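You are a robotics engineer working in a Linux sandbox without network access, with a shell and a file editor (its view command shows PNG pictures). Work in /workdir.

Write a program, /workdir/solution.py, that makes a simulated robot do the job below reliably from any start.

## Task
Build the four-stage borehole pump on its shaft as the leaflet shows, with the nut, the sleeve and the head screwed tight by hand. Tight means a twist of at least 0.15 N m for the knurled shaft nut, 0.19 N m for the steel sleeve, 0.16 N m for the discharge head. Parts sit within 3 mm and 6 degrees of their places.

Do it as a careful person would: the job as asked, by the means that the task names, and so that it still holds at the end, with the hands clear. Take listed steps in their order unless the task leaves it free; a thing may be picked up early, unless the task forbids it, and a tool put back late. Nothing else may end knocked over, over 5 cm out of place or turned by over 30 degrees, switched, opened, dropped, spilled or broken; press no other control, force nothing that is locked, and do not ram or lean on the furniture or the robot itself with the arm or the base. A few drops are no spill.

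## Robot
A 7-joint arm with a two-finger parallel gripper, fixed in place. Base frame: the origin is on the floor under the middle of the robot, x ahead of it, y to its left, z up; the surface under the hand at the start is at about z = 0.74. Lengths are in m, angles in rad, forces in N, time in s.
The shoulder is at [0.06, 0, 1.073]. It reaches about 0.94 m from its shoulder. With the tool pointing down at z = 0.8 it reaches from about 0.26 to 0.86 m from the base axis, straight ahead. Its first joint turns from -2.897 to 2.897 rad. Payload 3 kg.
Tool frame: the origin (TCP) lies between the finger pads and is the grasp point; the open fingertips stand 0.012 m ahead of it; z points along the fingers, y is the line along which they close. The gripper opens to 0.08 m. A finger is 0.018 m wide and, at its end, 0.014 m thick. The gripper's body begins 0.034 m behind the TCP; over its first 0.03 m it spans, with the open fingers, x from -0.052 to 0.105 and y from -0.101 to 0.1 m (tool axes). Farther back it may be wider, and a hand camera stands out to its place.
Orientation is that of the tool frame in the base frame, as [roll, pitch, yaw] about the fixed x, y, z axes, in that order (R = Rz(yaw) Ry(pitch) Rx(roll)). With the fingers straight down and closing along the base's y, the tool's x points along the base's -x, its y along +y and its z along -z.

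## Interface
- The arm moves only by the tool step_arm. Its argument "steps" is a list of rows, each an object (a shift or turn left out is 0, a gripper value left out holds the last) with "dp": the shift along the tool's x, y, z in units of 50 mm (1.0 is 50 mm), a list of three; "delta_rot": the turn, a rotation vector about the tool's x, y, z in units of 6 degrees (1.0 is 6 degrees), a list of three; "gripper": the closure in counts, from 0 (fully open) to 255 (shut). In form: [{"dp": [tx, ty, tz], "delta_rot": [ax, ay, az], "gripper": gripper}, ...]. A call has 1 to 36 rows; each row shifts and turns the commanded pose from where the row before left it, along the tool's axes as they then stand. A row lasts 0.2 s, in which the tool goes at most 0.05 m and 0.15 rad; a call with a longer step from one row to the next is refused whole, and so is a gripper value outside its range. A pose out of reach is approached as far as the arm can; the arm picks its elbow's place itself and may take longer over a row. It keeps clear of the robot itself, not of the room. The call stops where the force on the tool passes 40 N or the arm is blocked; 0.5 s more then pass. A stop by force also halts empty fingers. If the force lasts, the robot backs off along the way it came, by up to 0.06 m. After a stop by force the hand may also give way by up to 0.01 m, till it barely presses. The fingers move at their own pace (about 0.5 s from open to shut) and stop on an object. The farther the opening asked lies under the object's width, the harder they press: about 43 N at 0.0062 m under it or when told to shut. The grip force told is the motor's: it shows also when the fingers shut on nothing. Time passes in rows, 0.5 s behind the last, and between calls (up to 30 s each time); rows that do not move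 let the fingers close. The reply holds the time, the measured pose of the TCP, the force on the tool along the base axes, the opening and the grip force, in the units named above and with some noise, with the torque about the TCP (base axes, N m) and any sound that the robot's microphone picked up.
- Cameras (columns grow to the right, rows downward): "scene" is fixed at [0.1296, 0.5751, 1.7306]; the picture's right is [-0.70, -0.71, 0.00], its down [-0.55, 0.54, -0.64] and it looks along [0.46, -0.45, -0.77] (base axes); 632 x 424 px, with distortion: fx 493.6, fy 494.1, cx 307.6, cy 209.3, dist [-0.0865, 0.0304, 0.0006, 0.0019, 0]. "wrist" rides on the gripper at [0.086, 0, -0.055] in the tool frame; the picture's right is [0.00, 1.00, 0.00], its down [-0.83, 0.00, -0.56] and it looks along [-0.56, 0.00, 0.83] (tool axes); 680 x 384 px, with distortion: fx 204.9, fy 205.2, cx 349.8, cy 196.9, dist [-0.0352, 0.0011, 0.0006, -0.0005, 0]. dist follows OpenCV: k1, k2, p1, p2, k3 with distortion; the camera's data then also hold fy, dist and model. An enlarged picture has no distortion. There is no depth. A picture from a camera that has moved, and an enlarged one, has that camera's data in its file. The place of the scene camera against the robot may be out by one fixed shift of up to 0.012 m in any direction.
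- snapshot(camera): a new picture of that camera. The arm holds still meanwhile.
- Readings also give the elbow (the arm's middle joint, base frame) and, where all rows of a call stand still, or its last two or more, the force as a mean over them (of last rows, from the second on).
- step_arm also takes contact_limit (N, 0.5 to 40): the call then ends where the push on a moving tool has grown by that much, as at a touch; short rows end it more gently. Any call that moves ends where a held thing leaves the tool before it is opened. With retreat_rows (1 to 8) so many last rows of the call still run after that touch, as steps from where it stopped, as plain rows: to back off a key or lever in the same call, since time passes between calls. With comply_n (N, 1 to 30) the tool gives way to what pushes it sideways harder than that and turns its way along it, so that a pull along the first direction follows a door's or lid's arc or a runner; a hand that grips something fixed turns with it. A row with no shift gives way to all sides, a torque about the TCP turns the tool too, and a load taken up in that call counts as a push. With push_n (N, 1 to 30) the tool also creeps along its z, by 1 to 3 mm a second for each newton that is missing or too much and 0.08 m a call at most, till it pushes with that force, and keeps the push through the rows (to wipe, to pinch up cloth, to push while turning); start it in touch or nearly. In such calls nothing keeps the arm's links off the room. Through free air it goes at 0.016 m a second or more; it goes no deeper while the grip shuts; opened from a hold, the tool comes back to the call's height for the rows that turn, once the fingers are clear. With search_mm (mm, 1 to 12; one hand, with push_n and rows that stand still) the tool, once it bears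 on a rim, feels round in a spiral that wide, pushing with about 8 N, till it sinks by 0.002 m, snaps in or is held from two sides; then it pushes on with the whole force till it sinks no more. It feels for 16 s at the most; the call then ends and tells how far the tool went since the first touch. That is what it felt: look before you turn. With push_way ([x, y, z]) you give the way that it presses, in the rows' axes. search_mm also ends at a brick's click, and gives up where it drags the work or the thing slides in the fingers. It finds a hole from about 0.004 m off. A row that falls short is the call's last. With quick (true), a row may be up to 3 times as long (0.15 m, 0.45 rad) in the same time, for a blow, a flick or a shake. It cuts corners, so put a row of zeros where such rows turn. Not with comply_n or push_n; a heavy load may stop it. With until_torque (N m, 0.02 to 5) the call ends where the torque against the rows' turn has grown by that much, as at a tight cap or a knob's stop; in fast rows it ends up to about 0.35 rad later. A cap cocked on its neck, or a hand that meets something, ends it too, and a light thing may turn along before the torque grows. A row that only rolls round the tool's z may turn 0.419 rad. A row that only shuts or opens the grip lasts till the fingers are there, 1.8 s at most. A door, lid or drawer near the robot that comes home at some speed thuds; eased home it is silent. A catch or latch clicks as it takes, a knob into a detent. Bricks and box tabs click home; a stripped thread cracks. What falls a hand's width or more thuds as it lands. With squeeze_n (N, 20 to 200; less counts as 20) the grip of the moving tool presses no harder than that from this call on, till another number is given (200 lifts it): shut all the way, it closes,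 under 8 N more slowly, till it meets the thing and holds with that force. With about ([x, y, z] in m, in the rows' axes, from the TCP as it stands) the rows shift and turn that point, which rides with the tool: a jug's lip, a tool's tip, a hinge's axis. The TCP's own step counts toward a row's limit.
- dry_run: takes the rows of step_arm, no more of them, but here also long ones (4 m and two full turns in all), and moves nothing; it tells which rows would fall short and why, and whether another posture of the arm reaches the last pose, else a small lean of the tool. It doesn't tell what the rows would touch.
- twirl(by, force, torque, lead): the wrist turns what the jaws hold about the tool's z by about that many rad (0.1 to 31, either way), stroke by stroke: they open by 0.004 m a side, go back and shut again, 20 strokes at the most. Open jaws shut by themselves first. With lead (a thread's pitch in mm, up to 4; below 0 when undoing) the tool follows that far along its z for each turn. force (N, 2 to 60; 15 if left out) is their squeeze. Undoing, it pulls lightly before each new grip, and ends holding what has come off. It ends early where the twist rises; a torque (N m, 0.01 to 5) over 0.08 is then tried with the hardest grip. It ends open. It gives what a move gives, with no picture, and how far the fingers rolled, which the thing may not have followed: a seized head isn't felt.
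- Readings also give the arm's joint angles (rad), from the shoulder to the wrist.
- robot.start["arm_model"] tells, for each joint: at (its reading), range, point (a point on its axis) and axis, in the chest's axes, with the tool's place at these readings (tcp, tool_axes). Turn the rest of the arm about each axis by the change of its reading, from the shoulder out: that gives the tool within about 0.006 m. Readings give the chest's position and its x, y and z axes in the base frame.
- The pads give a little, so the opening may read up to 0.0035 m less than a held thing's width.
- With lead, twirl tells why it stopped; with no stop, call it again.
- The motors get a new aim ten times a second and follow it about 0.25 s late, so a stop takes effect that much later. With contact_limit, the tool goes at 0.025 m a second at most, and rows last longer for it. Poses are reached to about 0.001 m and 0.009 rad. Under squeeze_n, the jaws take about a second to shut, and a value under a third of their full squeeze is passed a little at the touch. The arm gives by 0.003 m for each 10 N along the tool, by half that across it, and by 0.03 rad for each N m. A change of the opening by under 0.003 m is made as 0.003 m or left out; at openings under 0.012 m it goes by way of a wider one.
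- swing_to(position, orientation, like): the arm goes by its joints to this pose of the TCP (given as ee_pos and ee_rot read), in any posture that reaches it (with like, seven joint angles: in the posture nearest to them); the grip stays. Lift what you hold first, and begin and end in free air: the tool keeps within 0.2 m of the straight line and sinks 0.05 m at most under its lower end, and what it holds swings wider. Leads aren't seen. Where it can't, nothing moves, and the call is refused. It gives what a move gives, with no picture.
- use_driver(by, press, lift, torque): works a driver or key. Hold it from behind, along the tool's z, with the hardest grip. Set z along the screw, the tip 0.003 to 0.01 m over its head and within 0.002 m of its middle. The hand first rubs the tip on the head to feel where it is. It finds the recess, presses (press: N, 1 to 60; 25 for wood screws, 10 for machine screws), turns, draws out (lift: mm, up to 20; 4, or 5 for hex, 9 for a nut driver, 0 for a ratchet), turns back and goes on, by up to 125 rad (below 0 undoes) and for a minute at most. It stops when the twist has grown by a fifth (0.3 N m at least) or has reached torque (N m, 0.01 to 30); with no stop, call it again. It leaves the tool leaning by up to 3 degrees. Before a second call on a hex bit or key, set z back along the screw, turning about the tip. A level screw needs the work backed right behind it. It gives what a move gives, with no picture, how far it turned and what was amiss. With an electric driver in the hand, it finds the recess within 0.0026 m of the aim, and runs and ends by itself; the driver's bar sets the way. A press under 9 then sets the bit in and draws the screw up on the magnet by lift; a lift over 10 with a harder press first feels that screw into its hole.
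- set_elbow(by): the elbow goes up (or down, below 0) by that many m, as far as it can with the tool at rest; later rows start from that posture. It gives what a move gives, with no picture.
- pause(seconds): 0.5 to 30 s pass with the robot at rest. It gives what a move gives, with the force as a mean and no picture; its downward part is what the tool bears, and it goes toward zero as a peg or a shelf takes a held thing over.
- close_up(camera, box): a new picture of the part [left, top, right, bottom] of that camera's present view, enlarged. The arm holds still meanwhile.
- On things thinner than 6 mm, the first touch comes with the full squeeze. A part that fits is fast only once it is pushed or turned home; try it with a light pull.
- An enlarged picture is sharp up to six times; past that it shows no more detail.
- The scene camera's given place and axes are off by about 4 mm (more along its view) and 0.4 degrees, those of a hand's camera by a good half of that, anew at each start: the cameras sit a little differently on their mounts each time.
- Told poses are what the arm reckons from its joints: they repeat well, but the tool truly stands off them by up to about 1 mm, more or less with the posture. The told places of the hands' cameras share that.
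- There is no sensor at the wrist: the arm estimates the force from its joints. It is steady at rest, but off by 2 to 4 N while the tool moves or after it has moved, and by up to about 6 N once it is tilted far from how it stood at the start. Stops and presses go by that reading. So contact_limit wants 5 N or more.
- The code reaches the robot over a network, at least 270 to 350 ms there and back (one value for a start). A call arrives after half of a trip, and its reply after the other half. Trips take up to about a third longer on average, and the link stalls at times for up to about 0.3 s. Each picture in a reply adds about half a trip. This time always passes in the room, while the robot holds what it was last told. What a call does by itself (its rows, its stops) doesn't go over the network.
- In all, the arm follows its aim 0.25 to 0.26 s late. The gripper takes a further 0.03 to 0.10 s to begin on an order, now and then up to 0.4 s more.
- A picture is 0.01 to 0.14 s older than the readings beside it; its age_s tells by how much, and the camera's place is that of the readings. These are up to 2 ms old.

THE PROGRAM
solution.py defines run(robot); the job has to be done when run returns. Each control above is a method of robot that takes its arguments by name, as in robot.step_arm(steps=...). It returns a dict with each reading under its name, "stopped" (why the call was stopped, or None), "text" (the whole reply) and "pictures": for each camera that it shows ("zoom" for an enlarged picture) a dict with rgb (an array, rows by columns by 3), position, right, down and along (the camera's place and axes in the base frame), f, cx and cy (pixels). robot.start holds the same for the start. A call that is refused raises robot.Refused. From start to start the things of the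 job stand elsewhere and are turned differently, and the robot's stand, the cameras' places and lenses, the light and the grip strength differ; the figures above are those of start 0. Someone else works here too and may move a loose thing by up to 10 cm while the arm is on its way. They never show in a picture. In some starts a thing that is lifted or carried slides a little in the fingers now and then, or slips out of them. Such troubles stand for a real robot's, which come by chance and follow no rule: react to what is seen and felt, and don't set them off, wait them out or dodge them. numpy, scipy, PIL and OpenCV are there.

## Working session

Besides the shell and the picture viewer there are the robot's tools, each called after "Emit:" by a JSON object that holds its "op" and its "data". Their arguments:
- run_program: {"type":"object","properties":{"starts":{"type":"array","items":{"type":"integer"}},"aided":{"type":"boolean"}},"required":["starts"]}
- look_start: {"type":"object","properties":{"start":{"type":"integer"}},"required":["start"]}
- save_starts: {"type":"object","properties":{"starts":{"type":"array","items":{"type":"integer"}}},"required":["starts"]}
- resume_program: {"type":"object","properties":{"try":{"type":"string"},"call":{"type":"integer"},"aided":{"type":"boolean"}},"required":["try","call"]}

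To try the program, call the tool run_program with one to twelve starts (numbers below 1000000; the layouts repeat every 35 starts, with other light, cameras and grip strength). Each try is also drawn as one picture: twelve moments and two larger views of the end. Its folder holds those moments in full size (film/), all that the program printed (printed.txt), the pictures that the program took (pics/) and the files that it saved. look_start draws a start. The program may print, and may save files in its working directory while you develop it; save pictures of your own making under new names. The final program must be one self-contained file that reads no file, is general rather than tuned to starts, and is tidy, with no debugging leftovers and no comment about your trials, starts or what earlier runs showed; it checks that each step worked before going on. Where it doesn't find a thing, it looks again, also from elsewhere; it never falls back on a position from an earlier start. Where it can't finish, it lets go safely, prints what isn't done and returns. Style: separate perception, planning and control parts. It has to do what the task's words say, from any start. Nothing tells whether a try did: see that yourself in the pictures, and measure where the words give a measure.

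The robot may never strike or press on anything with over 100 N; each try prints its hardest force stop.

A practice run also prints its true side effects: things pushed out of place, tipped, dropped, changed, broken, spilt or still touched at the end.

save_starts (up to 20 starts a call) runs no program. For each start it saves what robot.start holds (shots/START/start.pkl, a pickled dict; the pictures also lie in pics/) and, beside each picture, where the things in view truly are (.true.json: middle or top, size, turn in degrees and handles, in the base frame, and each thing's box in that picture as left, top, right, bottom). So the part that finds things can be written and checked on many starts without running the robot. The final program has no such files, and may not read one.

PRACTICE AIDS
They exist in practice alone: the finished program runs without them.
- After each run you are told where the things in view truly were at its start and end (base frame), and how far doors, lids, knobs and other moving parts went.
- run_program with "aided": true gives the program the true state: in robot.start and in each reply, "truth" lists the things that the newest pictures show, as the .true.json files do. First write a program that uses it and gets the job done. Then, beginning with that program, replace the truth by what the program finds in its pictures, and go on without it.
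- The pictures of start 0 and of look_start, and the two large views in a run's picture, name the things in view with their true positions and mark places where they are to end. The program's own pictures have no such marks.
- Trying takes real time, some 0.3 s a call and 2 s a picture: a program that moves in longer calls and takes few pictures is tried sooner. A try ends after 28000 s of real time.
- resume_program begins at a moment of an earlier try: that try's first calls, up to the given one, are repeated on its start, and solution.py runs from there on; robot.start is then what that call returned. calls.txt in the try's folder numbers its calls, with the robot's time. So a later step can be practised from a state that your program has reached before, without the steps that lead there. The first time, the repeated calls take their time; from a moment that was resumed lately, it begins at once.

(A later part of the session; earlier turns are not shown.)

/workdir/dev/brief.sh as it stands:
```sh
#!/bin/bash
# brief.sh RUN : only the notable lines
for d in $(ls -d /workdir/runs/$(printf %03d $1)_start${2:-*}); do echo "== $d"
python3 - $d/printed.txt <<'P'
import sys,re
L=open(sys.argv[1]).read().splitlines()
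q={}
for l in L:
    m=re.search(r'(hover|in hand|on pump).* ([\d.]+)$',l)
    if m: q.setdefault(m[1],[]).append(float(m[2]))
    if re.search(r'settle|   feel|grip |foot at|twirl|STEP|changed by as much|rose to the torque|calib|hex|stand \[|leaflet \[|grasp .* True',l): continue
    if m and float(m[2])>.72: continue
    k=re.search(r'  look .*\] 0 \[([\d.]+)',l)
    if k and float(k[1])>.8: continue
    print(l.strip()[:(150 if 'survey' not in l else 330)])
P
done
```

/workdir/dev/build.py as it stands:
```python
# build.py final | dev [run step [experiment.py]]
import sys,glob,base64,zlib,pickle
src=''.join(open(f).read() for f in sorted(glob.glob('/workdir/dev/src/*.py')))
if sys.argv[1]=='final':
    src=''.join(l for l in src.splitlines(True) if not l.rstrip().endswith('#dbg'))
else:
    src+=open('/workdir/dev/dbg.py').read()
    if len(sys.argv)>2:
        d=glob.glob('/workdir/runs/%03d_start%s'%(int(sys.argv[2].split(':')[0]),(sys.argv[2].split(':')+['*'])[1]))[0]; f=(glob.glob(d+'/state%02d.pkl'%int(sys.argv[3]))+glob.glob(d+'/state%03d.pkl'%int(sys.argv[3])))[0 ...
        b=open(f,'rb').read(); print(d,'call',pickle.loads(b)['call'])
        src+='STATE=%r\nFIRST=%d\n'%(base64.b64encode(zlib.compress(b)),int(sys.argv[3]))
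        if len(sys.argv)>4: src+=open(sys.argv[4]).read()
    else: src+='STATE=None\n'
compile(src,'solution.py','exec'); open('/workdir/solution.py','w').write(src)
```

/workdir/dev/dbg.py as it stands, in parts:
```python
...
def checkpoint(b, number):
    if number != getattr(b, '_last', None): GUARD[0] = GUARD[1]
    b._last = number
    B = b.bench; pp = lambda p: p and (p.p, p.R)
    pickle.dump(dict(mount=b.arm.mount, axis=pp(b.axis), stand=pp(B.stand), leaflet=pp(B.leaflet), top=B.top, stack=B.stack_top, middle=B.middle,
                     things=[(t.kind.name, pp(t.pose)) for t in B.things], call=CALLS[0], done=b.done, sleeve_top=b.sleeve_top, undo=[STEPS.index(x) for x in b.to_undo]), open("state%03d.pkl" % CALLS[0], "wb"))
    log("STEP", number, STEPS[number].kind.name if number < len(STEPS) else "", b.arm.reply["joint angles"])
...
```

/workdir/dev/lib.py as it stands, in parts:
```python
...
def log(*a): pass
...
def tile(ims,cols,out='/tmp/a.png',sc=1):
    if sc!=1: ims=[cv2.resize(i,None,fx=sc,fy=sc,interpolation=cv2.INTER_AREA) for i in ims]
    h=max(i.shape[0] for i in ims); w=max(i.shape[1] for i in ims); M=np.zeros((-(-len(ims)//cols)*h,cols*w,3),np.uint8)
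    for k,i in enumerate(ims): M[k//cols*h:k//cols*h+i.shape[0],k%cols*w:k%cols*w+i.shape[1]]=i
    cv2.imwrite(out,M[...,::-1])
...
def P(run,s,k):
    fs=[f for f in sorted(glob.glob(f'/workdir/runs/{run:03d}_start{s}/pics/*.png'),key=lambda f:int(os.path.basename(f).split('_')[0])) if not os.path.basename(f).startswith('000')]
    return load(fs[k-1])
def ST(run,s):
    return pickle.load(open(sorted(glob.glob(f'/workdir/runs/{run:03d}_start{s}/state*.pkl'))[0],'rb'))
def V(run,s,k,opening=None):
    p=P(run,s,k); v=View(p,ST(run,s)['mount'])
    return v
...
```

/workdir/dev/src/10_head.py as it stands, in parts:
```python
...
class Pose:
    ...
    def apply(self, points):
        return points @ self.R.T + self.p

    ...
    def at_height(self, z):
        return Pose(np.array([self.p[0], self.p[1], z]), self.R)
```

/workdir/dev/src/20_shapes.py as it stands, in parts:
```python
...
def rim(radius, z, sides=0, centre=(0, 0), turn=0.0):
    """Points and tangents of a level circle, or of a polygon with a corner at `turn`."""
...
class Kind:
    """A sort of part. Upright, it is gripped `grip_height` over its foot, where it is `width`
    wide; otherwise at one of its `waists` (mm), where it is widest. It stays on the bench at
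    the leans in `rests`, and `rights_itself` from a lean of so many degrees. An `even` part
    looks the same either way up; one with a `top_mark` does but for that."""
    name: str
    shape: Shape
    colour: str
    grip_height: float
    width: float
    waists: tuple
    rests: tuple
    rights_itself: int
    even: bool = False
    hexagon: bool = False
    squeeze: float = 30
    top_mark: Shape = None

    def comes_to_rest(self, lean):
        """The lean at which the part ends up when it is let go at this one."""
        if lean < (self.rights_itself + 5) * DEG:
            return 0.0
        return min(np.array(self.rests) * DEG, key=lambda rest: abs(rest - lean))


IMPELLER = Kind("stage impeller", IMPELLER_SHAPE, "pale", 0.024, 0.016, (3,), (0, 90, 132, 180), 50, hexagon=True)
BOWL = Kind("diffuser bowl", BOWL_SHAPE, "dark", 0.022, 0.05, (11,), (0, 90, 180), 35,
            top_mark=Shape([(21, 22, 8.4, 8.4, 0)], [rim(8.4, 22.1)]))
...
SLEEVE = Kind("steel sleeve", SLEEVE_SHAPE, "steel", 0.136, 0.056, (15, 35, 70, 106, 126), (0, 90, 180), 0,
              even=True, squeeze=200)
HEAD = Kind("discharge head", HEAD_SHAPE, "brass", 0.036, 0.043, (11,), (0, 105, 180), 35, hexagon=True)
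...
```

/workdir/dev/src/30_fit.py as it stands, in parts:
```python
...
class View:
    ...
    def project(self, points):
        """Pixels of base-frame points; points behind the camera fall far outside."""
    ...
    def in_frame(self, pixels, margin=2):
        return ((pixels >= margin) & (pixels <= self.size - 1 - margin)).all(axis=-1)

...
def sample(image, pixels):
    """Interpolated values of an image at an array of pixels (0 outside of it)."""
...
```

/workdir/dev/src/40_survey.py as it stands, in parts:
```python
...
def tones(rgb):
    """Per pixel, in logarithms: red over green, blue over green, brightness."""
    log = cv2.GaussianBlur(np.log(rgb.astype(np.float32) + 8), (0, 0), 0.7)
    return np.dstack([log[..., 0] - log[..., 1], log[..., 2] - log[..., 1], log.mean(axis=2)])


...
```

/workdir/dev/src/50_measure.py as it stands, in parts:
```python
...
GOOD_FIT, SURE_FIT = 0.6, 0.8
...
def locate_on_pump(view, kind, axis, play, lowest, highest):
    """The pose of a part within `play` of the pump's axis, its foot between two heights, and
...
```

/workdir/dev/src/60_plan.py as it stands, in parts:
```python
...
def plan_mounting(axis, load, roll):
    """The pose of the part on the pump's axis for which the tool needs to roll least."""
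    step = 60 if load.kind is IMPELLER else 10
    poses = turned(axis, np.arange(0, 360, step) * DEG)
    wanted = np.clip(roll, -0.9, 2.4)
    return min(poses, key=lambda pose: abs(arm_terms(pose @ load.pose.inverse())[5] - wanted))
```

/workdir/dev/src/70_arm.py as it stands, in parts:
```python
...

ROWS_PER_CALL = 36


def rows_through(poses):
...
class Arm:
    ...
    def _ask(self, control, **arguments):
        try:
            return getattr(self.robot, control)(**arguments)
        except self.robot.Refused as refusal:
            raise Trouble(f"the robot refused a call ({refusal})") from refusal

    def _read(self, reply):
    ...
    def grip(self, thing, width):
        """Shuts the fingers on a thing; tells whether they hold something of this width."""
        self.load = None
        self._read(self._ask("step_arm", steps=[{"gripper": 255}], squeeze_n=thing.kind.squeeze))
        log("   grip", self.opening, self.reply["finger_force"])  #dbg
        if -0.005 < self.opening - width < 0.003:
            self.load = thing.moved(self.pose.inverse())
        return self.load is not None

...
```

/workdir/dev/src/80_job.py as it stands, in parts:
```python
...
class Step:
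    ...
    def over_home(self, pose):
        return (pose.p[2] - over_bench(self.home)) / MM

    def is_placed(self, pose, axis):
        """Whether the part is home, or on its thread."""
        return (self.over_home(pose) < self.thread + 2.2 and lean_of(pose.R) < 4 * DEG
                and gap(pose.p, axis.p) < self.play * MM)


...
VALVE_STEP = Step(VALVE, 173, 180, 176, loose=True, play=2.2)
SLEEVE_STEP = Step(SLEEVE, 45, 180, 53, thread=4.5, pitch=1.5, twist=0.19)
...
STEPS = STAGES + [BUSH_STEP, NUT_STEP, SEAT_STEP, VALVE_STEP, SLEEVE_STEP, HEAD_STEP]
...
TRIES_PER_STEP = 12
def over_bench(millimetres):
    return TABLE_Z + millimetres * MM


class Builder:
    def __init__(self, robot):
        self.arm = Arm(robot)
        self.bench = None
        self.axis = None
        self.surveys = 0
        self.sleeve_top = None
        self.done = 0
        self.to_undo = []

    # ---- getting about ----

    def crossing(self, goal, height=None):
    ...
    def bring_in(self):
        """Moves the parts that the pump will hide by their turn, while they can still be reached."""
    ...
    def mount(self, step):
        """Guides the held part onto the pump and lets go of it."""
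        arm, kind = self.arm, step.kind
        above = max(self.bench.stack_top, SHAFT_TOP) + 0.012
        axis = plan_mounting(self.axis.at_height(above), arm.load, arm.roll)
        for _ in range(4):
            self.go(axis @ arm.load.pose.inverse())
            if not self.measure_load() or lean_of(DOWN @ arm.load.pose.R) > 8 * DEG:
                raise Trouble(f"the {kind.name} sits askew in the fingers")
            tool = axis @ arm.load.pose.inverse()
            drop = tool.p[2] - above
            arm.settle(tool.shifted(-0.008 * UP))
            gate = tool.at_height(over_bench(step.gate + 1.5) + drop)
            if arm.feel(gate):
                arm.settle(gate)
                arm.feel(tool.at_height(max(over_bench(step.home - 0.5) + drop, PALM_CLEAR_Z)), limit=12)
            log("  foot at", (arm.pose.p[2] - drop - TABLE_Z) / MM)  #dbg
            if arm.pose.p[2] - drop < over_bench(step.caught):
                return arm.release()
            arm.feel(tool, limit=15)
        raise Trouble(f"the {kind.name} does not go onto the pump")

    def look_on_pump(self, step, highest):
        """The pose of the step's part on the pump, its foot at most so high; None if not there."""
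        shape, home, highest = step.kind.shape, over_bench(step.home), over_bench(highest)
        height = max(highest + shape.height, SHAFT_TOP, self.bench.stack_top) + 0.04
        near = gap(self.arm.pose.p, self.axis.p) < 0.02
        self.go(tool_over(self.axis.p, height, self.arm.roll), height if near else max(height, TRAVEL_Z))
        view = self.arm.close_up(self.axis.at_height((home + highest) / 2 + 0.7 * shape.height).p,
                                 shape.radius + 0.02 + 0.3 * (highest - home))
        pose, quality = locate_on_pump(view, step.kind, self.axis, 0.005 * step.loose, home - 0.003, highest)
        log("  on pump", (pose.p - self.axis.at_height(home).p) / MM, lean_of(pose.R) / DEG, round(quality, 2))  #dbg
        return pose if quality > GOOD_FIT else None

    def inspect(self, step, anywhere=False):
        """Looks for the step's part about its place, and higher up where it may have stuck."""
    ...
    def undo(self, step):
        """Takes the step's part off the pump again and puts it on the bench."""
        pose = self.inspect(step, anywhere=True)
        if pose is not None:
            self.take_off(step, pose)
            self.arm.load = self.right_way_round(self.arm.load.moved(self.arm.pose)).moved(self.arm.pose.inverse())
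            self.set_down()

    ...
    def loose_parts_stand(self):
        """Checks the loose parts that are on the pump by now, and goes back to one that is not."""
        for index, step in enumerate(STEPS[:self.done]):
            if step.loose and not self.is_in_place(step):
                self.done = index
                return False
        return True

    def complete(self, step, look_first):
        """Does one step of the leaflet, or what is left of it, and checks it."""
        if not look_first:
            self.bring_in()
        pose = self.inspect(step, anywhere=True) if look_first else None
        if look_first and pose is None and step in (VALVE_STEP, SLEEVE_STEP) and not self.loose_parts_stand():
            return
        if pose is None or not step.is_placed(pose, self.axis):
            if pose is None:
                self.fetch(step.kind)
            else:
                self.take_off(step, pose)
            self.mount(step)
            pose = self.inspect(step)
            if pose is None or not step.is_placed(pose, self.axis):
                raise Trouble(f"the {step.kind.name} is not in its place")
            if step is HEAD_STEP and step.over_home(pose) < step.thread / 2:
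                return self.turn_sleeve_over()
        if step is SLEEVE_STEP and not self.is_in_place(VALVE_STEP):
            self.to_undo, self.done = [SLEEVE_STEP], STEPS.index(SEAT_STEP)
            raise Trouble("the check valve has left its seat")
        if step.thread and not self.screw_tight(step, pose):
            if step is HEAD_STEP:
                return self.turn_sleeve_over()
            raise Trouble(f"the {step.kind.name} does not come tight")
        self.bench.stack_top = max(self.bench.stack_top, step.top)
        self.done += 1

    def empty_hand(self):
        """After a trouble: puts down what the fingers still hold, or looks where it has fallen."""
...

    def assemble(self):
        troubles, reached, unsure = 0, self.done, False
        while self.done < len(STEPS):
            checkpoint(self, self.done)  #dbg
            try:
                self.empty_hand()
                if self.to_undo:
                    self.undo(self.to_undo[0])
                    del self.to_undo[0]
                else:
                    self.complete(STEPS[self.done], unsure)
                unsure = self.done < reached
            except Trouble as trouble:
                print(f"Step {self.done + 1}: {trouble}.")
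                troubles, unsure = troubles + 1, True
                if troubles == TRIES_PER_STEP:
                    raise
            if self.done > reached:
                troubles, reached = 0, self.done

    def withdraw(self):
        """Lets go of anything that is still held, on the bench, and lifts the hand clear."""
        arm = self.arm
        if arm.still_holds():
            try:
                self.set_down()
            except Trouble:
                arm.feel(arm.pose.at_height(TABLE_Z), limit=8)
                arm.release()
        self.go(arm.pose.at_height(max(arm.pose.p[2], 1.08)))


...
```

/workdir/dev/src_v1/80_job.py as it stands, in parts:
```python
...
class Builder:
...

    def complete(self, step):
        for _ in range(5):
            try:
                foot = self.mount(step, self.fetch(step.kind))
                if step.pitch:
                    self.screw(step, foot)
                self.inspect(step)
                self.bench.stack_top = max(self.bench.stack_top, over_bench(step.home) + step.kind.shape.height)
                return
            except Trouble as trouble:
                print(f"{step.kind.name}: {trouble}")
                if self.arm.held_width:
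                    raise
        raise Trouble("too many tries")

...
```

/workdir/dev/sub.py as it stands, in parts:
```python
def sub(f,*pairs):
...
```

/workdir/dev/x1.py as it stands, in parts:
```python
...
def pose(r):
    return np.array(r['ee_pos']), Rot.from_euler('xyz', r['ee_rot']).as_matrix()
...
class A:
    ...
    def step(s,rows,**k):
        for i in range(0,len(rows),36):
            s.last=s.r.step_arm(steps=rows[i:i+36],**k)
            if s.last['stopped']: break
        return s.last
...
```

```bash
cd /workdir; sed -n '5,62p' runs/035_start14/printed.txt | grep -v "settle" | cut -c1-150
```

```text
[30 54 p18] survey [('valve', 0.611, 0.536), ('impeller', 0.579, 0.588), ('seat', 0.38, 0.573), ('impeller', 0.447, 0.62), ('impeller', 0.425, 0.496),
[30 54 p18] STEP 0 stage impeller [0.567, 0.468, -0.471, 1.504, 0.223, 1.229, -0.124]
[32 62 p19]   look stage impeller [0.3884 0.3703 0.751 ] [-0.92  6.42] 0 [0.89, 0.89, 0.6]
[33 62 p19]   grasp [ 0.8453  0.495   0.764  -0.     -0.     -0.4579] True 0.034 0.0
[36 70 p20]   hover [0.1717 0.1814] 0.87
[37 74 p20]    feel [-0.3871 -0.0283  0.4   ] [1.  0.5 0.7]
[38 76 p20]    grip 0.015 30.8
[41 82 p21]   in hand [ 0.7484  0.6988 -0.0701] [ 0.12   -0.4165 -0.1593] 0.87
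[43 86 p21]    feel [0.0216 0.2176 0.9802] [0.6 0.4 0. ]
[47 92 p21]    feel [-0.1784  0.3176  0.4   ] [-0.3  1.2  1.5]
[47 92 p21]   foot at 112.08
[50 94 p22]   on pump [0.028  0.221  0.5924] 0.14699076099309633 0.79
[50 94 p22] STEP 1 diffuser bowl [0.904, 0.38, -0.316, 1.913, 0.161, 0.873, 0.77]
[53 102 p23]   look diffuser bowl [0.4554 0.222  0.751 ] [ 0.01 -1.92] 0 [0.89, 0.89, 0.76]
[54 102 p23]   grasp [ 0.5116  0.4534  0.762  -0.     -0.     -0.7734] True 0.068 0.0
[56 106 p24]   hover [-6.51 -4.7 ] 0.04
Step 2: the diffuser bowl is no longer where it was.
[56 106 p24] STEP 1 diffuser bowl [0.88, 0.271, -0.326, 2.538, 0.244, 0.363, 0.604]
[60 112 p25]   on pump [ 0.226  -0.2642 -0.1549] 0.9436761969970672 0.63
[60 112 p25] STEP 2 stage impeller [0.948, 0.346, -0.363, 1.901, 0.148, 0.92, 0.681]
[63 120 p26]   look stage impeller [0.4273 0.5042 0.751 ] [1.93 8.32] 0 [0.91, 0.91, 0.54]
[64 120 p26]   grasp [ 0.9412  0.6238  0.764   0.     -0.     -1.0423] True 0.034 0.0
[67 128 p27]   hover [-0.1086  0.1138] 0.86
[68 132 p27]    feel [-0.2982  0.1465 -0.4   ] [-0.2 -1.   0. ]
[69 133 p27]    grip 0.015 31.0
[72 138 p28]   in hand [ 0.4934  0.8017 -0.2052] [ 0.1119 -0.4231 -0.3841] 0.85
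[78 147 p28]    feel [-0.6701 -0.8617  0.4052] [0.2 0.1 0.6]
[81 152 p28]    feel [-0.2701  0.0383  0.    ] [0.5 2.6 0.4]
[81 152 p28]   foot at 112.61
[84 154 p29]   on pump [0.0452 0.2685 0.2713] 0.16236244703631525 0.75
[84 154 p29] STEP 3 diffuser bowl [0.929, 0.384, -0.34, 1.911, 0.166, 0.878, 0.778]
[87 162 p30]   look diffuser bowl [0.4334 0.2    0.751 ] [-21.95 -21.99] 180 [0.05, 0.05, 0.06, 0.02]
[90 167 p32]   look diffuser bowl [0.3844 0.1712 0.751 ] [1.04 1.43] 0 [0.88, 0.88, 0.77]
[91 167 p32]   grasp [ 0.4857  0.3668  0.762  -0.     -0.     -1.0093] True 0.068 0.0
[93 171 p33]   hover [0.0798 0.0785] 0.88
[94 175 p33]    feel [-0.3681 -0.4098  0.3   ] [0.1 0.5 0.8]
[95 177 p33]    grip 0.0491 27.9
[98 182 p34]   in hand [-0.4488  0.0558  0.3131] [ 0.0067 -0.318   0.    ] 0.84
[100 188 p34]    feel [0.3365 0.0516 0.1838] [ 0.9 -0.8  1.3]
[102 190 p34]    feel [0.0365 0.2516 0.1   ] [-0.9  0.6  0.2]
[102 190 p34]   foot at 113.38
[105 193 p35]   on pump [-0.44  0.06 -9.11] 1.084547878315364 0.0
[107 195 p36]   on pump [-0.34  0.22 -9.13] 0.23316323904380143 0.0
Step 4: the diffuser bowl is not in its place.
[107 195 p36] STEP 3 diffuser bowl [0.977, 0.356, -0.396, 1.892, 0.168, 0.929, 0.775]
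[109 197 p37]   on pump [-0.29  0.23 -8.99] 0.19595551929782531 0.0
[111 199 p38]   on pump [-0.5   0.41 -9.28] 2.089136091692131 0.0
[114 204 p39]   look diffuser bowl [0.857  0.2701 0.751 ] [-0.432   0.2204] 0 [0.89, 0.89, 0.71]
[115 204 p39]   grasp [ 0.3268  0.8415  0.762  -0.2015 -0.285  -0.6154] False 0.068 2.4
[118 210 p40]   hover [0.7564 0.2102] 0.87
[119 213 p40]    feel [-1.0245  0.1927 -0.6   ] [ 0.  -0.9  0.4]
[120 215 p40]    grip 0.0493 27.8
```

```bash
cd /workdir; dev/brief.sh 35 12 | grep -v "survey\|on pump" | cut -c1-175 | sed -E 's/stopped in row [0-9]+: //; s/; the commanded pose is  None//; s/the force on the tool//' | head -120
```

```text
== /workdir/runs/035_start12
[118 206 p35]   grasp [ 0.522   0.8093  0.764  -0.0391 -0.1701 -0.226 ] False 0.034 2.2
[120 212 p35]    elbow [ 0.412  0.855  0.208  1.014 -0.216  1.117  0.316] [0.3201, 0.1319, 1.2189] time_s: 212.5
ee_pos: [0.7569, 0.4026, 1.0003]
ee_rot: [3.138, 0.176, -2.843]
force: [1.8, -2.0, 0.4
[125 220 p36]   set down [ 0.9765  0.5201  0.7648  0.0001 -0.178   0.0007] 0
[225 399 p54]   grasp [ 0.6115  0.8304  0.7559  0.0963 -0.2434  0.3768] False 0.035 3.5
[227 408 p54]    elbow [ 0.428  0.901  0.293  0.979 -0.148  1.035 -0.344] [0.3201, 0.1451, 1.2072] time_s: 408.5
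ee_pos: [0.7365, 0.471, 1.0012]
ee_rot: [-3.138, 0.269, -2.154]
force: [1.3, -4.3, 0.5
[232 416 p55]   set down [ 0.9773  0.52    0.7559  0.131  -0.2269  0.5235] 0
[243 438 p56]    swung [ 0.95 -0.09  0.03  2.15  0.    1.08 -0.52]
[267 473 p61]    elbow [ 0.691  0.731 -0.119  1.175  0.086  1.237 -0.394] [0.2762, 0.166, 1.2541] time_s: 472.6
ee_pos: [0.6734, 0.4323, 1.0003]
ee_rot: [3.141, 0.003, -2.173]
force: [1.7, -0.9, 0.8
[360 800 p77]   look steel sleeve [0.7125 0.0994 0.768 ] [-2.05  3.47] 90 [0.7, 0.27, 0.7]
[361 800 p77]   grasp [ 0.1871  0.6332  0.768  -0.0583 -0.0649 -0.7322] False 0.074 3.3
[367 813 p78]   set down [ 0.14  0.55  0.85  1.49 -0.   -1.57] 0
[372 822 p79]   set down [ 0.14  0.54  0.85  1.26  0.   -1.57] 0
[416 974 p88]   grasp [ 0.4849  0.7236  0.776   0.0069  0.2617 -0.0264] False 0.061 2.7
[418 982 p88]    elbow [ 0.49  0.97 -0.03  0.72  0.03  1.71  0.02] [0.3322, 0.1429, 1.1842] time_s: 982.0
ee_pos: [0.7066, 0.3402, 0.9996]
ee_rot: [3.138, -0.257, -2.683]
force: [1.8, -1.2, 1.
[423 990 p89]   set down [ 0.1924  0.5444  0.7757  0.0001  0.262  -0.0006] 0
The head finds no thread in this end of the sleeve; the sleeve is turned over.
[458 1047 p95]   set down [ 0.9779  0.5195  0.7759  0.0008  0.0015 -0.5243] 0
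[488 1202 p99]   set down [ 0.24  0.49  0.88 -0.    0.    1.57] 180
[507 1230 p105]   grasp [ 0.24  0.5   0.85 -1.45 -0.31  1.78] False 0.074 8.7
[513 1244 p106]   set down [0.17 0.5  0.77 0.09 0.01 1.64] 90
[518 1253 p107]   set down [0.17 0.5  0.77 0.26 0.02 1.64] 90
[527 1271 p108]    swung [ 0.24 -0.16  0.    2.23  0.    1.07 -1.66]
[529 1273 p109]   look steel sleeve [0.544  0.1199 0.768 ] [ 3.59 -0.25] 90 [0.65, 0.28, 0.7]
[530 1273 p109]   grasp [ 0.35  0.5   0.77  0.   -0.    1.46] False 0.074 3.6
[533 1279 p110]   hover [7.05 0.74] 0.68
[535 1284 p110]    !  passed its limit at 40 N (the  None [0.531  0.1728 0.768 ] [ 1.8 -4.1  2.2] 0.0552
[536 1284 p110]   set down [ 0.24  0.49  0.87  1.57 -0.    1.57] 0
[540 1294 p110]    !  passed its limit at 49 N (the  None [0.5405 0.1221 0.8996] [ 2.6 -2.   7.7] 0.0556
[540 1294 p110]    short [ 0.25  0.5   0.9   1.52 -0.01  1.57] [ 0.24  0.49  0.89  1.57 -0.    1.57] [-0.426, 0.609, 0.274, 2.07, 1.087, 1.595, -2.651
Step 13: the arm did not get where it was sent.
[566 1335 p121]   look steel sleeve [0.5496 0.1174 0.768 ] [ 1.97 -2.25] 90 [0.79, 0.21, 0.79]
[567 1335 p121]   grasp [0.17 0.51 0.77 0.   0.   1.7 ] False 0.074 3.5
[572 1348 p122]    !  passed its limit at 40 N (the  None [0.5596 0.0835 0.7674] [ 1.9 -3.3  2. ] 0.064
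Step 13: the fingers missed the steel sleeve.
[585 1366 p127]   look steel sleeve [0.5506 0.1175 0.768 ] [0.4631 0.1068] 90 [0.71, 0.26, 0.71]
[586 1366 p127]   grasp [ 0.17  0.51  0.77 -0.   -0.    1.7 ] False 0.074 3.3
[592 1378 p128]   set down [ 0.25  0.49  0.85 -1.36 -0.78  2.09] 0
[597 1387 p129]   set down [ 0.25  0.49  0.85 -1.37 -0.78  2.09] 0
The head finds no thread in this end of the sleeve; the sleeve is turned over.
[667 1564 p141]   set down [ 0.9782  0.5203  0.7767 -0.0003 -0.0006 -0.5246] 0
[700 1723 p145]   set down [ 0.24  0.49  0.88 -0.    0.    1.57] 180
[719 1752 p151]   grasp [ 0.25  0.5   0.85 -1.47 -0.22  1.72] False 0.074 8.7
[725 1766 p152]   set down [0.17 0.5  0.77 0.09 0.01 1.64] 90
[736 1789 p153]    swung [ 0.25 -0.16 -0.    2.22 -0.    1.08 -1.65]
[738 1790 p154]   look steel sleeve [0.5346 0.1179 0.768 ] [-5.52 -2.34] 90 [0.7, 0.29, 0.7]
[739 1790 p154]   grasp [ 0.36  0.49  0.77  0.   -0.    1.46] False 0.074 3.6
[742 1797 p155]   hover [ 0.1882 -0.3307] 0.69
[744 1802 p155]    !  passed its limit at 40 N (the  None [0.5212 0.1712 0.7677] [-0.1 -2.9 -0.2] 0.0554
[745 1802 p155]   set down [ 0.24  0.49  0.87  1.57 -0.    1.57] 0
[749 1812 p155]    !  passed its limit at 51 N (the  None [0.5416 0.1213 0.8991] [2.9 0.1 1.8] 0.0554
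[749 1812 p155]    short [ 0.25  0.5   0.9   1.5  -0.01  1.56] [ 0.24  0.49  0.89  1.57 -0.    1.57] [-0.375, 0.599, 0.222, 2.066, 1.1, 1.606, -2.648]
Step 13: the arm did not get where it was sent.
[775 1855 p166]   look steel sleeve [0.5345 0.1122 0.768 ] [-0.4461 -0.0451] 90 [0.79, 0.23, 0.79]
[776 1855 p166]   grasp [0.16 0.49 0.77 0.   0.   1.67] False 0.074 3.5
[782 1870 p167]   set down [ 0.25  0.5   0.85 -1.36 -0.78  2.09] 180
[787 1878 p168]   set down [ 0.25  0.49  0.85 -1.23 -0.7   2.09] 180
[796 1897 p169]    swung [ 0.26 -0.16 -0.01  2.23 -0.    1.07 -2.05]
[798 1899 p170]   look steel sleeve [0.539  0.1211 0.8105] [-0.94  1.3 ] 180 [0.86, 0.86]
[803 1906 p171]    !  passed its limit at 40 N (the  None [0.539  0.1208 0.8759] [ 0.8 -4.3  0.9] 0.0554
[806 1912 p172]   in hand [0.2529 0.2037 0.5699] [-0.0159  0.1699  0.    ] 0.38
Step 13: the steel sleeve sits askew in the fingers.
[875 2118 p189]    swung [ 0.9  -0.09  0.07  2.15  0.01  1.09 -2.41]
The head finds no thread in this end of the sleeve; the sleeve is turned over.
[907 2164 p194]   set down [ 0.98  0.52  0.78 -0.    0.    1.57] 0
[934 2320 p198]   set down [ 0.24  0.49  0.88 -0.   -0.    2.1 ] 180
[952 2349 p204]   look steel sleeve [0.5396 0.1204 0.8105] [-0.1902 -0.2011] 180 [0.87, 0.86]
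[953 2349 p204]   grasp [ 0.25  0.49  0.85 -1.44 -0.63  1.98] False 0.074 8.7
[959 2366 p205]   set down [0.17 0.5  0.77 0.   0.   1.64] 90
[964 2374 p206]   set down [ 0.17  0.5   0.76 -0.   -0.    1.65] 90
[973 2395 p207]    swung [ 0.2  -0.17  0.04  2.24  0.01  1.06 -1.66]
[975 2396 p208]   look steel sleeve [0.5418 0.1184 0.768 ] [ 1.99 -1.9 ] 90 [0.67, 0.28, 0.67]
[976 2396 p208]   grasp [ 0.35  0.5   0.77  0.   -0.    1.47] False 0.074 3.6
[979 2404 p209]   hover [6.8  1.25] 0.69
[982 2410 p209]   set down [0.24 0.49 0.87 1.57 0.   1.57] 0
[987 2418 p210]   set down [0.24 0.49 0.86 1.48 0.01 1.57] 0
The pump is built.
END [1057, 2681.7, 223]
```

```bash
cd /workdir; python3 - <<'E'
exec(open('dev/lib.py').read())
tile([P(35,12,k)['rgb'] for k in (109,110,111,112,172,210)],2)
E
grep -A12 "^\[533 " runs/035_start12/printed.txt | cut -c1-200;  grep -A7 "^\[979 " runs/035_start12/printed.txt | cut -c1-200; grep -A8 "^\[80[12] " runs/035_start12/printed.txt | cut -c1-200|head -9
```

```text
[533 1279 p110]   hover [7.05 0.74] 0.68
[534 1283 p110]    feel [-0.1639  0.0024 -0.4   ] [ 2.5 -3.7  1.3]
[535 1284 p110]    ! stopped in row 1: the force on the tool passed its limit at 40 N (the  None [0.531  0.1728 0.768 ] [ 1.8 -4.1  2.2] 0.0552 
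[535 1284 p110]    grip 0.0552 24.9
[536 1284 p110]   set down [ 0.24  0.49  0.87  1.57 -0.    1.57] 0
[540 1294 p110]    ! stopped in row 3: the force on the tool passed its limit at 49 N (the  None [0.5405 0.1221 0.8996] [ 2.6 -2.   7.7] 0.0556 
[540 1294 p110]    short [ 0.25  0.5   0.9   1.52 -0.01  1.57] [ 0.24  0.49  0.89  1.57 -0.    1.57] [-0.426, 0.609, 0.274, 2.07, 1.087, 1.595, -2.651]
Step 13: the arm did not get where it was sent.
[540 1294 p110] STEP 12 steel sleeve [-0.426, 0.609, 0.274, 2.07, 1.087, 1.595, -2.651]
[554 1320 p116] survey [('sleeve', 0.548, 0.12), ('head', 0.351, 0.428)]
[557 1324 p117]   on pump [ 0.2  -0.29 -4.81] 0.5219241462186055 0.0
[559 1327 p118]   on pump [ 0.2   0.06 -2.18] 0.16243291932858123 0.27
[561 1329 p119]   on pump [ 0.8092 -0.0033 -0.5472] 0.12787618902725434 0.75
[979 2404 p209]   hover [6.8  1.25] 0.69
[980 2408 p209]    feel [-0.2564 -0.0158  0.1   ] [ 2.5 -2.1 -0.2]
[981 2410 p209]    grip 0.0554 25.1
[982 2410 p209]   set down [0.24 0.49 0.87 1.57 0.   1.57] 0
[986 2418 p210]   in hand [-3.7  -0.58 12.01] [ 0.03 -4.81 -0.  ] 0.95
[987 2418 p210]   set down [0.24 0.49 0.86 1.48 0.01 1.57] 0
[989 2421 p211]   in hand [-0.7326 -0.0924 -0.2627] [ 0.0141 -0.0106 -0.    ] 0.92
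[990 2424 p211]    ! stopped in row 4: the force on the tool changed by as much as was aske None [0.54   0.1173 0.8663] [ 2.6 -1.  -3.4] 0.0552 
[801 1901 p171]   hover [-0.1494  0.0252] 0.85
[802 1905 p171]    feel [ 0.1574  0.2815 -0.1   ] [ 1.1 -2.4  1.9]
[803 1906 p171]    ! stopped in row 1: the force on the tool passed its limit at 40 N (the  None [0.539  0.1208 0.8759] [ 0.8 -4.3  0.9] 0.0554 
[803 1906 p171]    grip 0.0554 25.1
[806 1912 p172]   in hand [0.2529 0.2037 0.5699] [-0.0159  0.1699  0.    ] 0.38
Step 13: the steel sleeve sits askew in the fingers.
[806 1912 p172] STEP 12 steel sleeve [0.426, 0.216, 0.202, 1.754, -0.049, 1.175, -2.077]
[819 1935 p178] survey [('sleeve', 0.538, 0.122), ('head', 0.35, 0.429)]
[822 1940 p179]   on pump [ 0.56  0.05 -7.92] 0.8234169464019387 0.0
```

View /tmp/a.png

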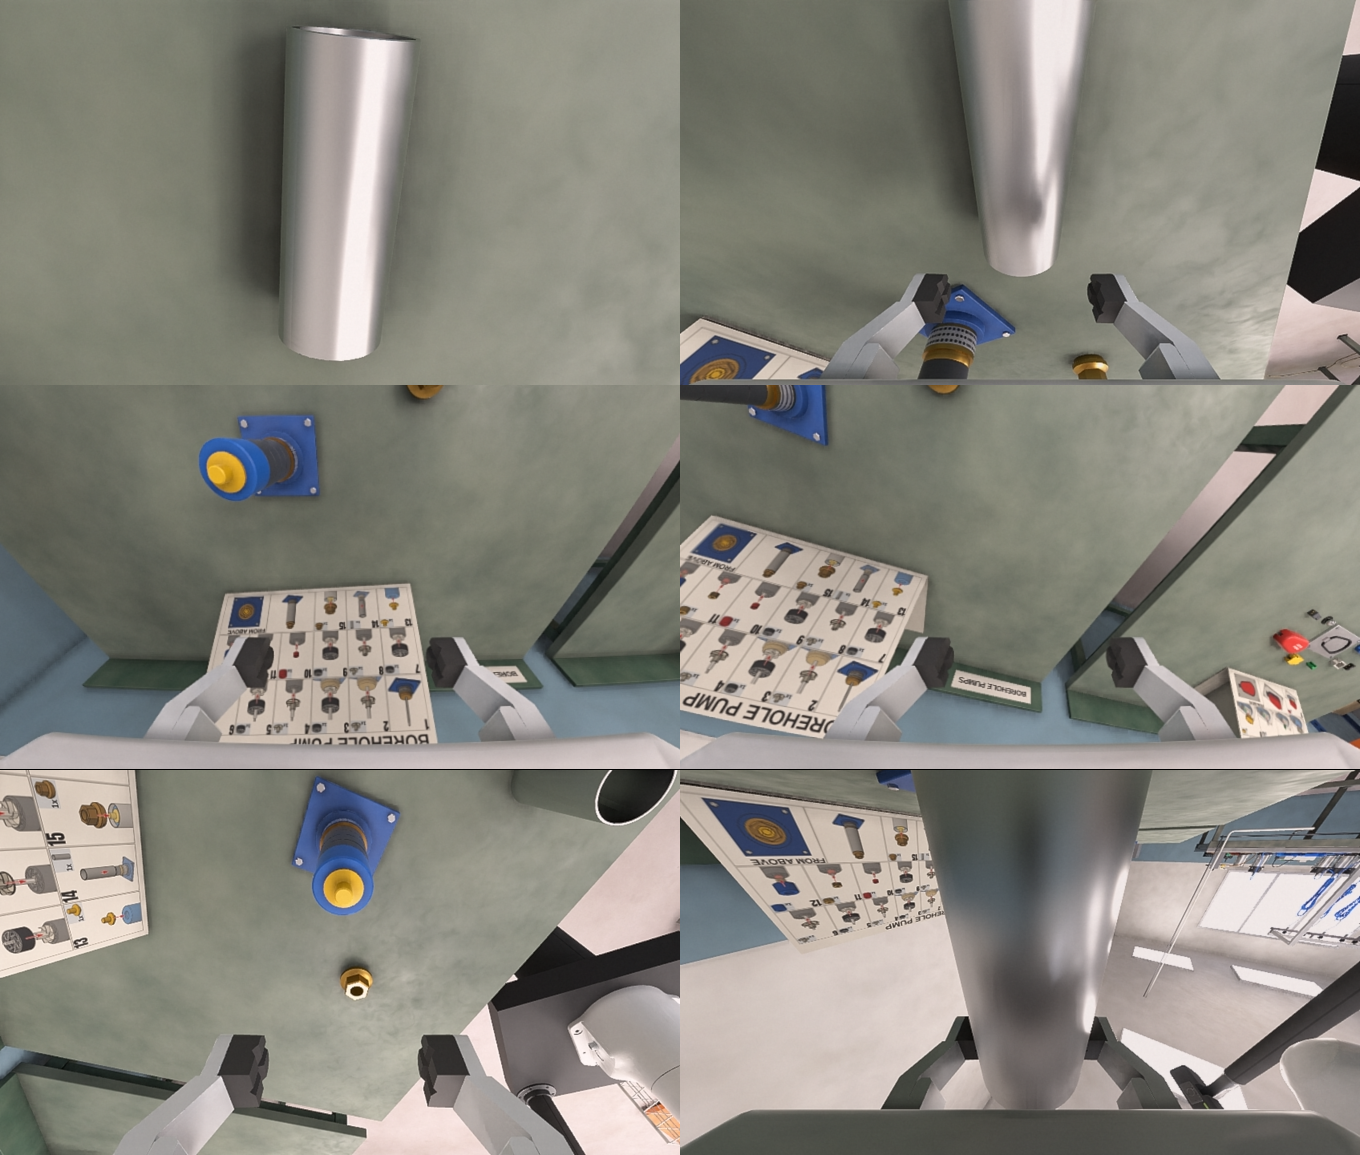

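```bash
cd /workdir; cat > /tmp/w8.py <<'E'
exec(open('/workdir/dev/lib.py').read())
def onpump(run,s):
    out=[];cur=None
    for l in open(f'/workdir/runs/{run:03d}_start{s}/printed.txt'):
        m=re.search(r'STEP (\d+) ',l)
        if m: cur=int(m[1])
        m=re.search(r'p(\d+)\]   on pump.* ([\d.]+)$',l.strip())
        if m: out.append((cur,int(m[1]),float(m[2])))
    return out
ALL=[(33,1),(33,6),(33,8),(33,10),(34,7),(34,9),(34,11),(34,12),(34,13),(34,14),(35,11),(35,12),(35,15),(35,16),(35,17),(32,3),(32,4),(32,5)]
def face_tone(v,pose,r,z):
    pts=pose.apply(rim(r,z)[0]); px=v.project(pts); t=sample(tones(v.rgb),px[v.in_frame(px)]); return np.median(t,axis=0)
if __name__=='__main__':
  res={}
  for run,s in ALL:
    ax=Pose(*ST(run,s)['axis']); last={}
    for cur,k,q in onpump(run,s):
        if cur<8 and q>.6: last[cur]=k
    for cur,k in last.items():
        v=V(run,s,k); bowl=STEPS[cur|1]; imp=STEPS[cur&~1]
        pb,qb=locate_on_pump(v,BOWL,ax,0,over_bench(bowl.home-3),over_bench(bowl.home+6))
        pi,qi=locate_on_pump(v,IMPELLER,ax,0,over_bench(imp.home-3),over_bench(imp.home+6))
        t=face_tone(v,ax.at_height(over_bench(bowl.home)),15,22); ref=np.median(tones(v.rgb).reshape(-1,3),axis=0)
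        res.setdefault(('imp only','bowl on')[cur&1]+(' first' if cur<2 else ''),[]).append((qb,qi,qb-qi,t[2],t[2]-ref[2],t[0]-t[1]))
  for k,r in res.items():
    r=np.array(r); print(k,len(r)); print('  min',r.min(0).round(2),'\n  max',r.max(0).round(2))
E
python3 /tmp/w8.py
```

```text
imp only first 18
  min [ 0.    0.71 -0.82  4.51 -0.04  0.03] 
  max [ 0.47  0.82 -0.29  4.87  0.1   0.2 ]
bowl on first 18
  min [ 0.77  0.37  0.25  4.12 -0.48 -0.13] 
  max [ 0.83  0.57  0.43  4.44 -0.32  0.04]
imp only 53
  min [ 0.    0.72 -0.81  4.52 -0.13  0.01] 
  max [ 0.45  0.85 -0.34  4.93  0.07  0.2 ]
bowl on 53
  min [ 0.69  0.33  0.21  4.04 -0.61 -0.14] 
  max [ 0.84  0.52  0.41  4.58 -0.23  0.06]
```

```bash
cd /workdir; python3 - <<'E'
exec(open('dev/sub.py').read())
sub('20_shapes.py',('    squeeze: float = 30\n','    heavy: bool = False\n'),('even=True, squeeze=200)','even=True, heavy=True)'))
sub('70_arm.py',
('ROWS_PER_CALL = 36\n','ROWS_PER_CALL = 36\nGENTLE_SQUEEZE, FULL_SQUEEZE = 30, 200\n'),
('''        """Shuts the fingers on a thing; tells whether they hold something of this width."""
        self.load = None
        self._read(self._ask("step_arm", steps=[{"gripper": 255}], squeeze_n=thing.kind.squeeze))
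''','''        """Shuts the fingers gently on a thing, and then hard on a heavy one; tells whether they
        hold something of this width."""
        self.load = None
        self._read(self._ask("step_arm", steps=[{"gripper": 255}], squeeze_n=GENTLE_SQUEEZE))
        if thing.kind.heavy or self.stopped:
            log("   grip first", self.opening, self.reply["finger_force"])  #dbg
            squeeze = FULL_SQUEEZE if thing.kind.heavy else GENTLE_SQUEEZE
            self._read(self._ask("step_arm", steps=[{"gripper": 255}] * 2, squeeze_n=squeeze))
'''),
('        if -0.005 < self.opening - width < 0.003:','        if -0.005 < self.opening - width < 0.003 and not self.stopped:'))
sub('80_job.py',
('''        return pose if quality > GOOD_FIT else None

    def inspect''','''        if step.kind is BOWL and step.over_home(pose) < 10:
            _, uncovered = locate_on_pump(view, IMPELLER, self.axis, 0, home - 0.002, home + 0.004)
            quality *= quality > uncovered
        return pose if quality > GOOD_FIT else None

    def inspect'''),
('''        self.to_undo = []

''','''        self.to_undo = []
        self.unchecked = False

'''),
('''        axis = plan_mounting(self.axis.at_height(above), arm.load, arm.roll)
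''','''        axis = plan_mounting(self.axis.at_height(above), arm.load, arm.roll)
        self.unchecked = True
'''),
(('    def complete(self, step, look_first):','        if pose is None or not step.is_placed(pose, self.axis):\n            if pose is None:'),
'''    def complete(self, step):
        """Does one step of the leaflet, or what is left of it, and checks it."""
        pose = self.inspect(step, anywhere=True) if self.unchecked else None
        if self.unchecked and pose is None and step in (VALVE_STEP, SLEEVE_STEP) and not self.loose_parts_stand():
            return
        self.unchecked = pose is not None
'''),
(('    def assemble(self):','    def withdraw'),
'''    def assemble(self):
        """Works through the steps. After a trouble, the step is taken up again from what is seen."""
        troubles, reached = 0, self.done
        while self.done < len(STEPS):
            checkpoint(self, self.done)  #dbg
            try:
                self.empty_hand()
                if self.to_undo:
                    self.undo(self.to_undo[0])
                    del self.to_undo[0]
                else:
                    if troubles == 0:
                        self.bring_in()
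                    self.complete(STEPS[self.done])
                self.unchecked = self.done < reached
            except Trouble as trouble:
                print(f"Step {self.done + 1}: {trouble}.")
                troubles += 1
                if troubles == TRIES_PER_STEP:
                    raise
            if self.done > reached:
                troubles, reached = 0, self.done

'''))
E
sed -n '/def complete/,/def empty_hand/p' dev/src/80_job.py
python3 - <<'E'
exec(open('/workdir/dev/lib.py').read())
v=V(35,14,25); ax=Pose(*ST(35,14)['axis']); h=over_bench(53)
print(locate_on_pump(v,BOWL,ax,0,h-.003,over_bench(168))[1],locate_on_pump(v,IMPELLER,ax,0,h-.002,h+.004)[1])
E
```

```text
    def complete(self, step):
        """Does one step of the leaflet, or what is left of it, and checks it."""
        pose = self.inspect(step, anywhere=True) if self.unchecked else None
        if self.unchecked and pose is None and step in (VALVE_STEP, SLEEVE_STEP) and not self.loose_parts_stand():
            return
        self.unchecked = pose is not None
        if pose is None or not step.is_placed(pose, self.axis):
            if pose is None:
                self.fetch(step.kind)
            else:
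                self.take_off(step, pose)
            self.mount(step)
            pose = self.inspect(step)
            if pose is None or not step.is_placed(pose, self.axis):
                raise Trouble(f"the {step.kind.name} is not in its place")
            if step is HEAD_STEP and step.over_home(pose) < step.thread / 2:
                return self.turn_sleeve_over()
        if step is SLEEVE_STEP and not self.is_in_place(VALVE_STEP):
            self.to_undo, self.done = [SLEEVE_STEP], STEPS.index(SEAT_STEP)
            raise Trouble("the check valve has left its seat")
        if step.thread and not self.screw_tight(step, pose):
            if step is HEAD_STEP:
                return self.turn_sleeve_over()
            raise Trouble(f"the {step.kind.name} does not come tight")
        self.bench.stack_top = max(self.bench.stack_top, step.top)
        self.done += 1

    def empty_hand(self):
0.6277118860927849 0.7986775734725936
```

```bash
cd /workdir; python3 dev/build.py dev
```

```text
(no output)
```

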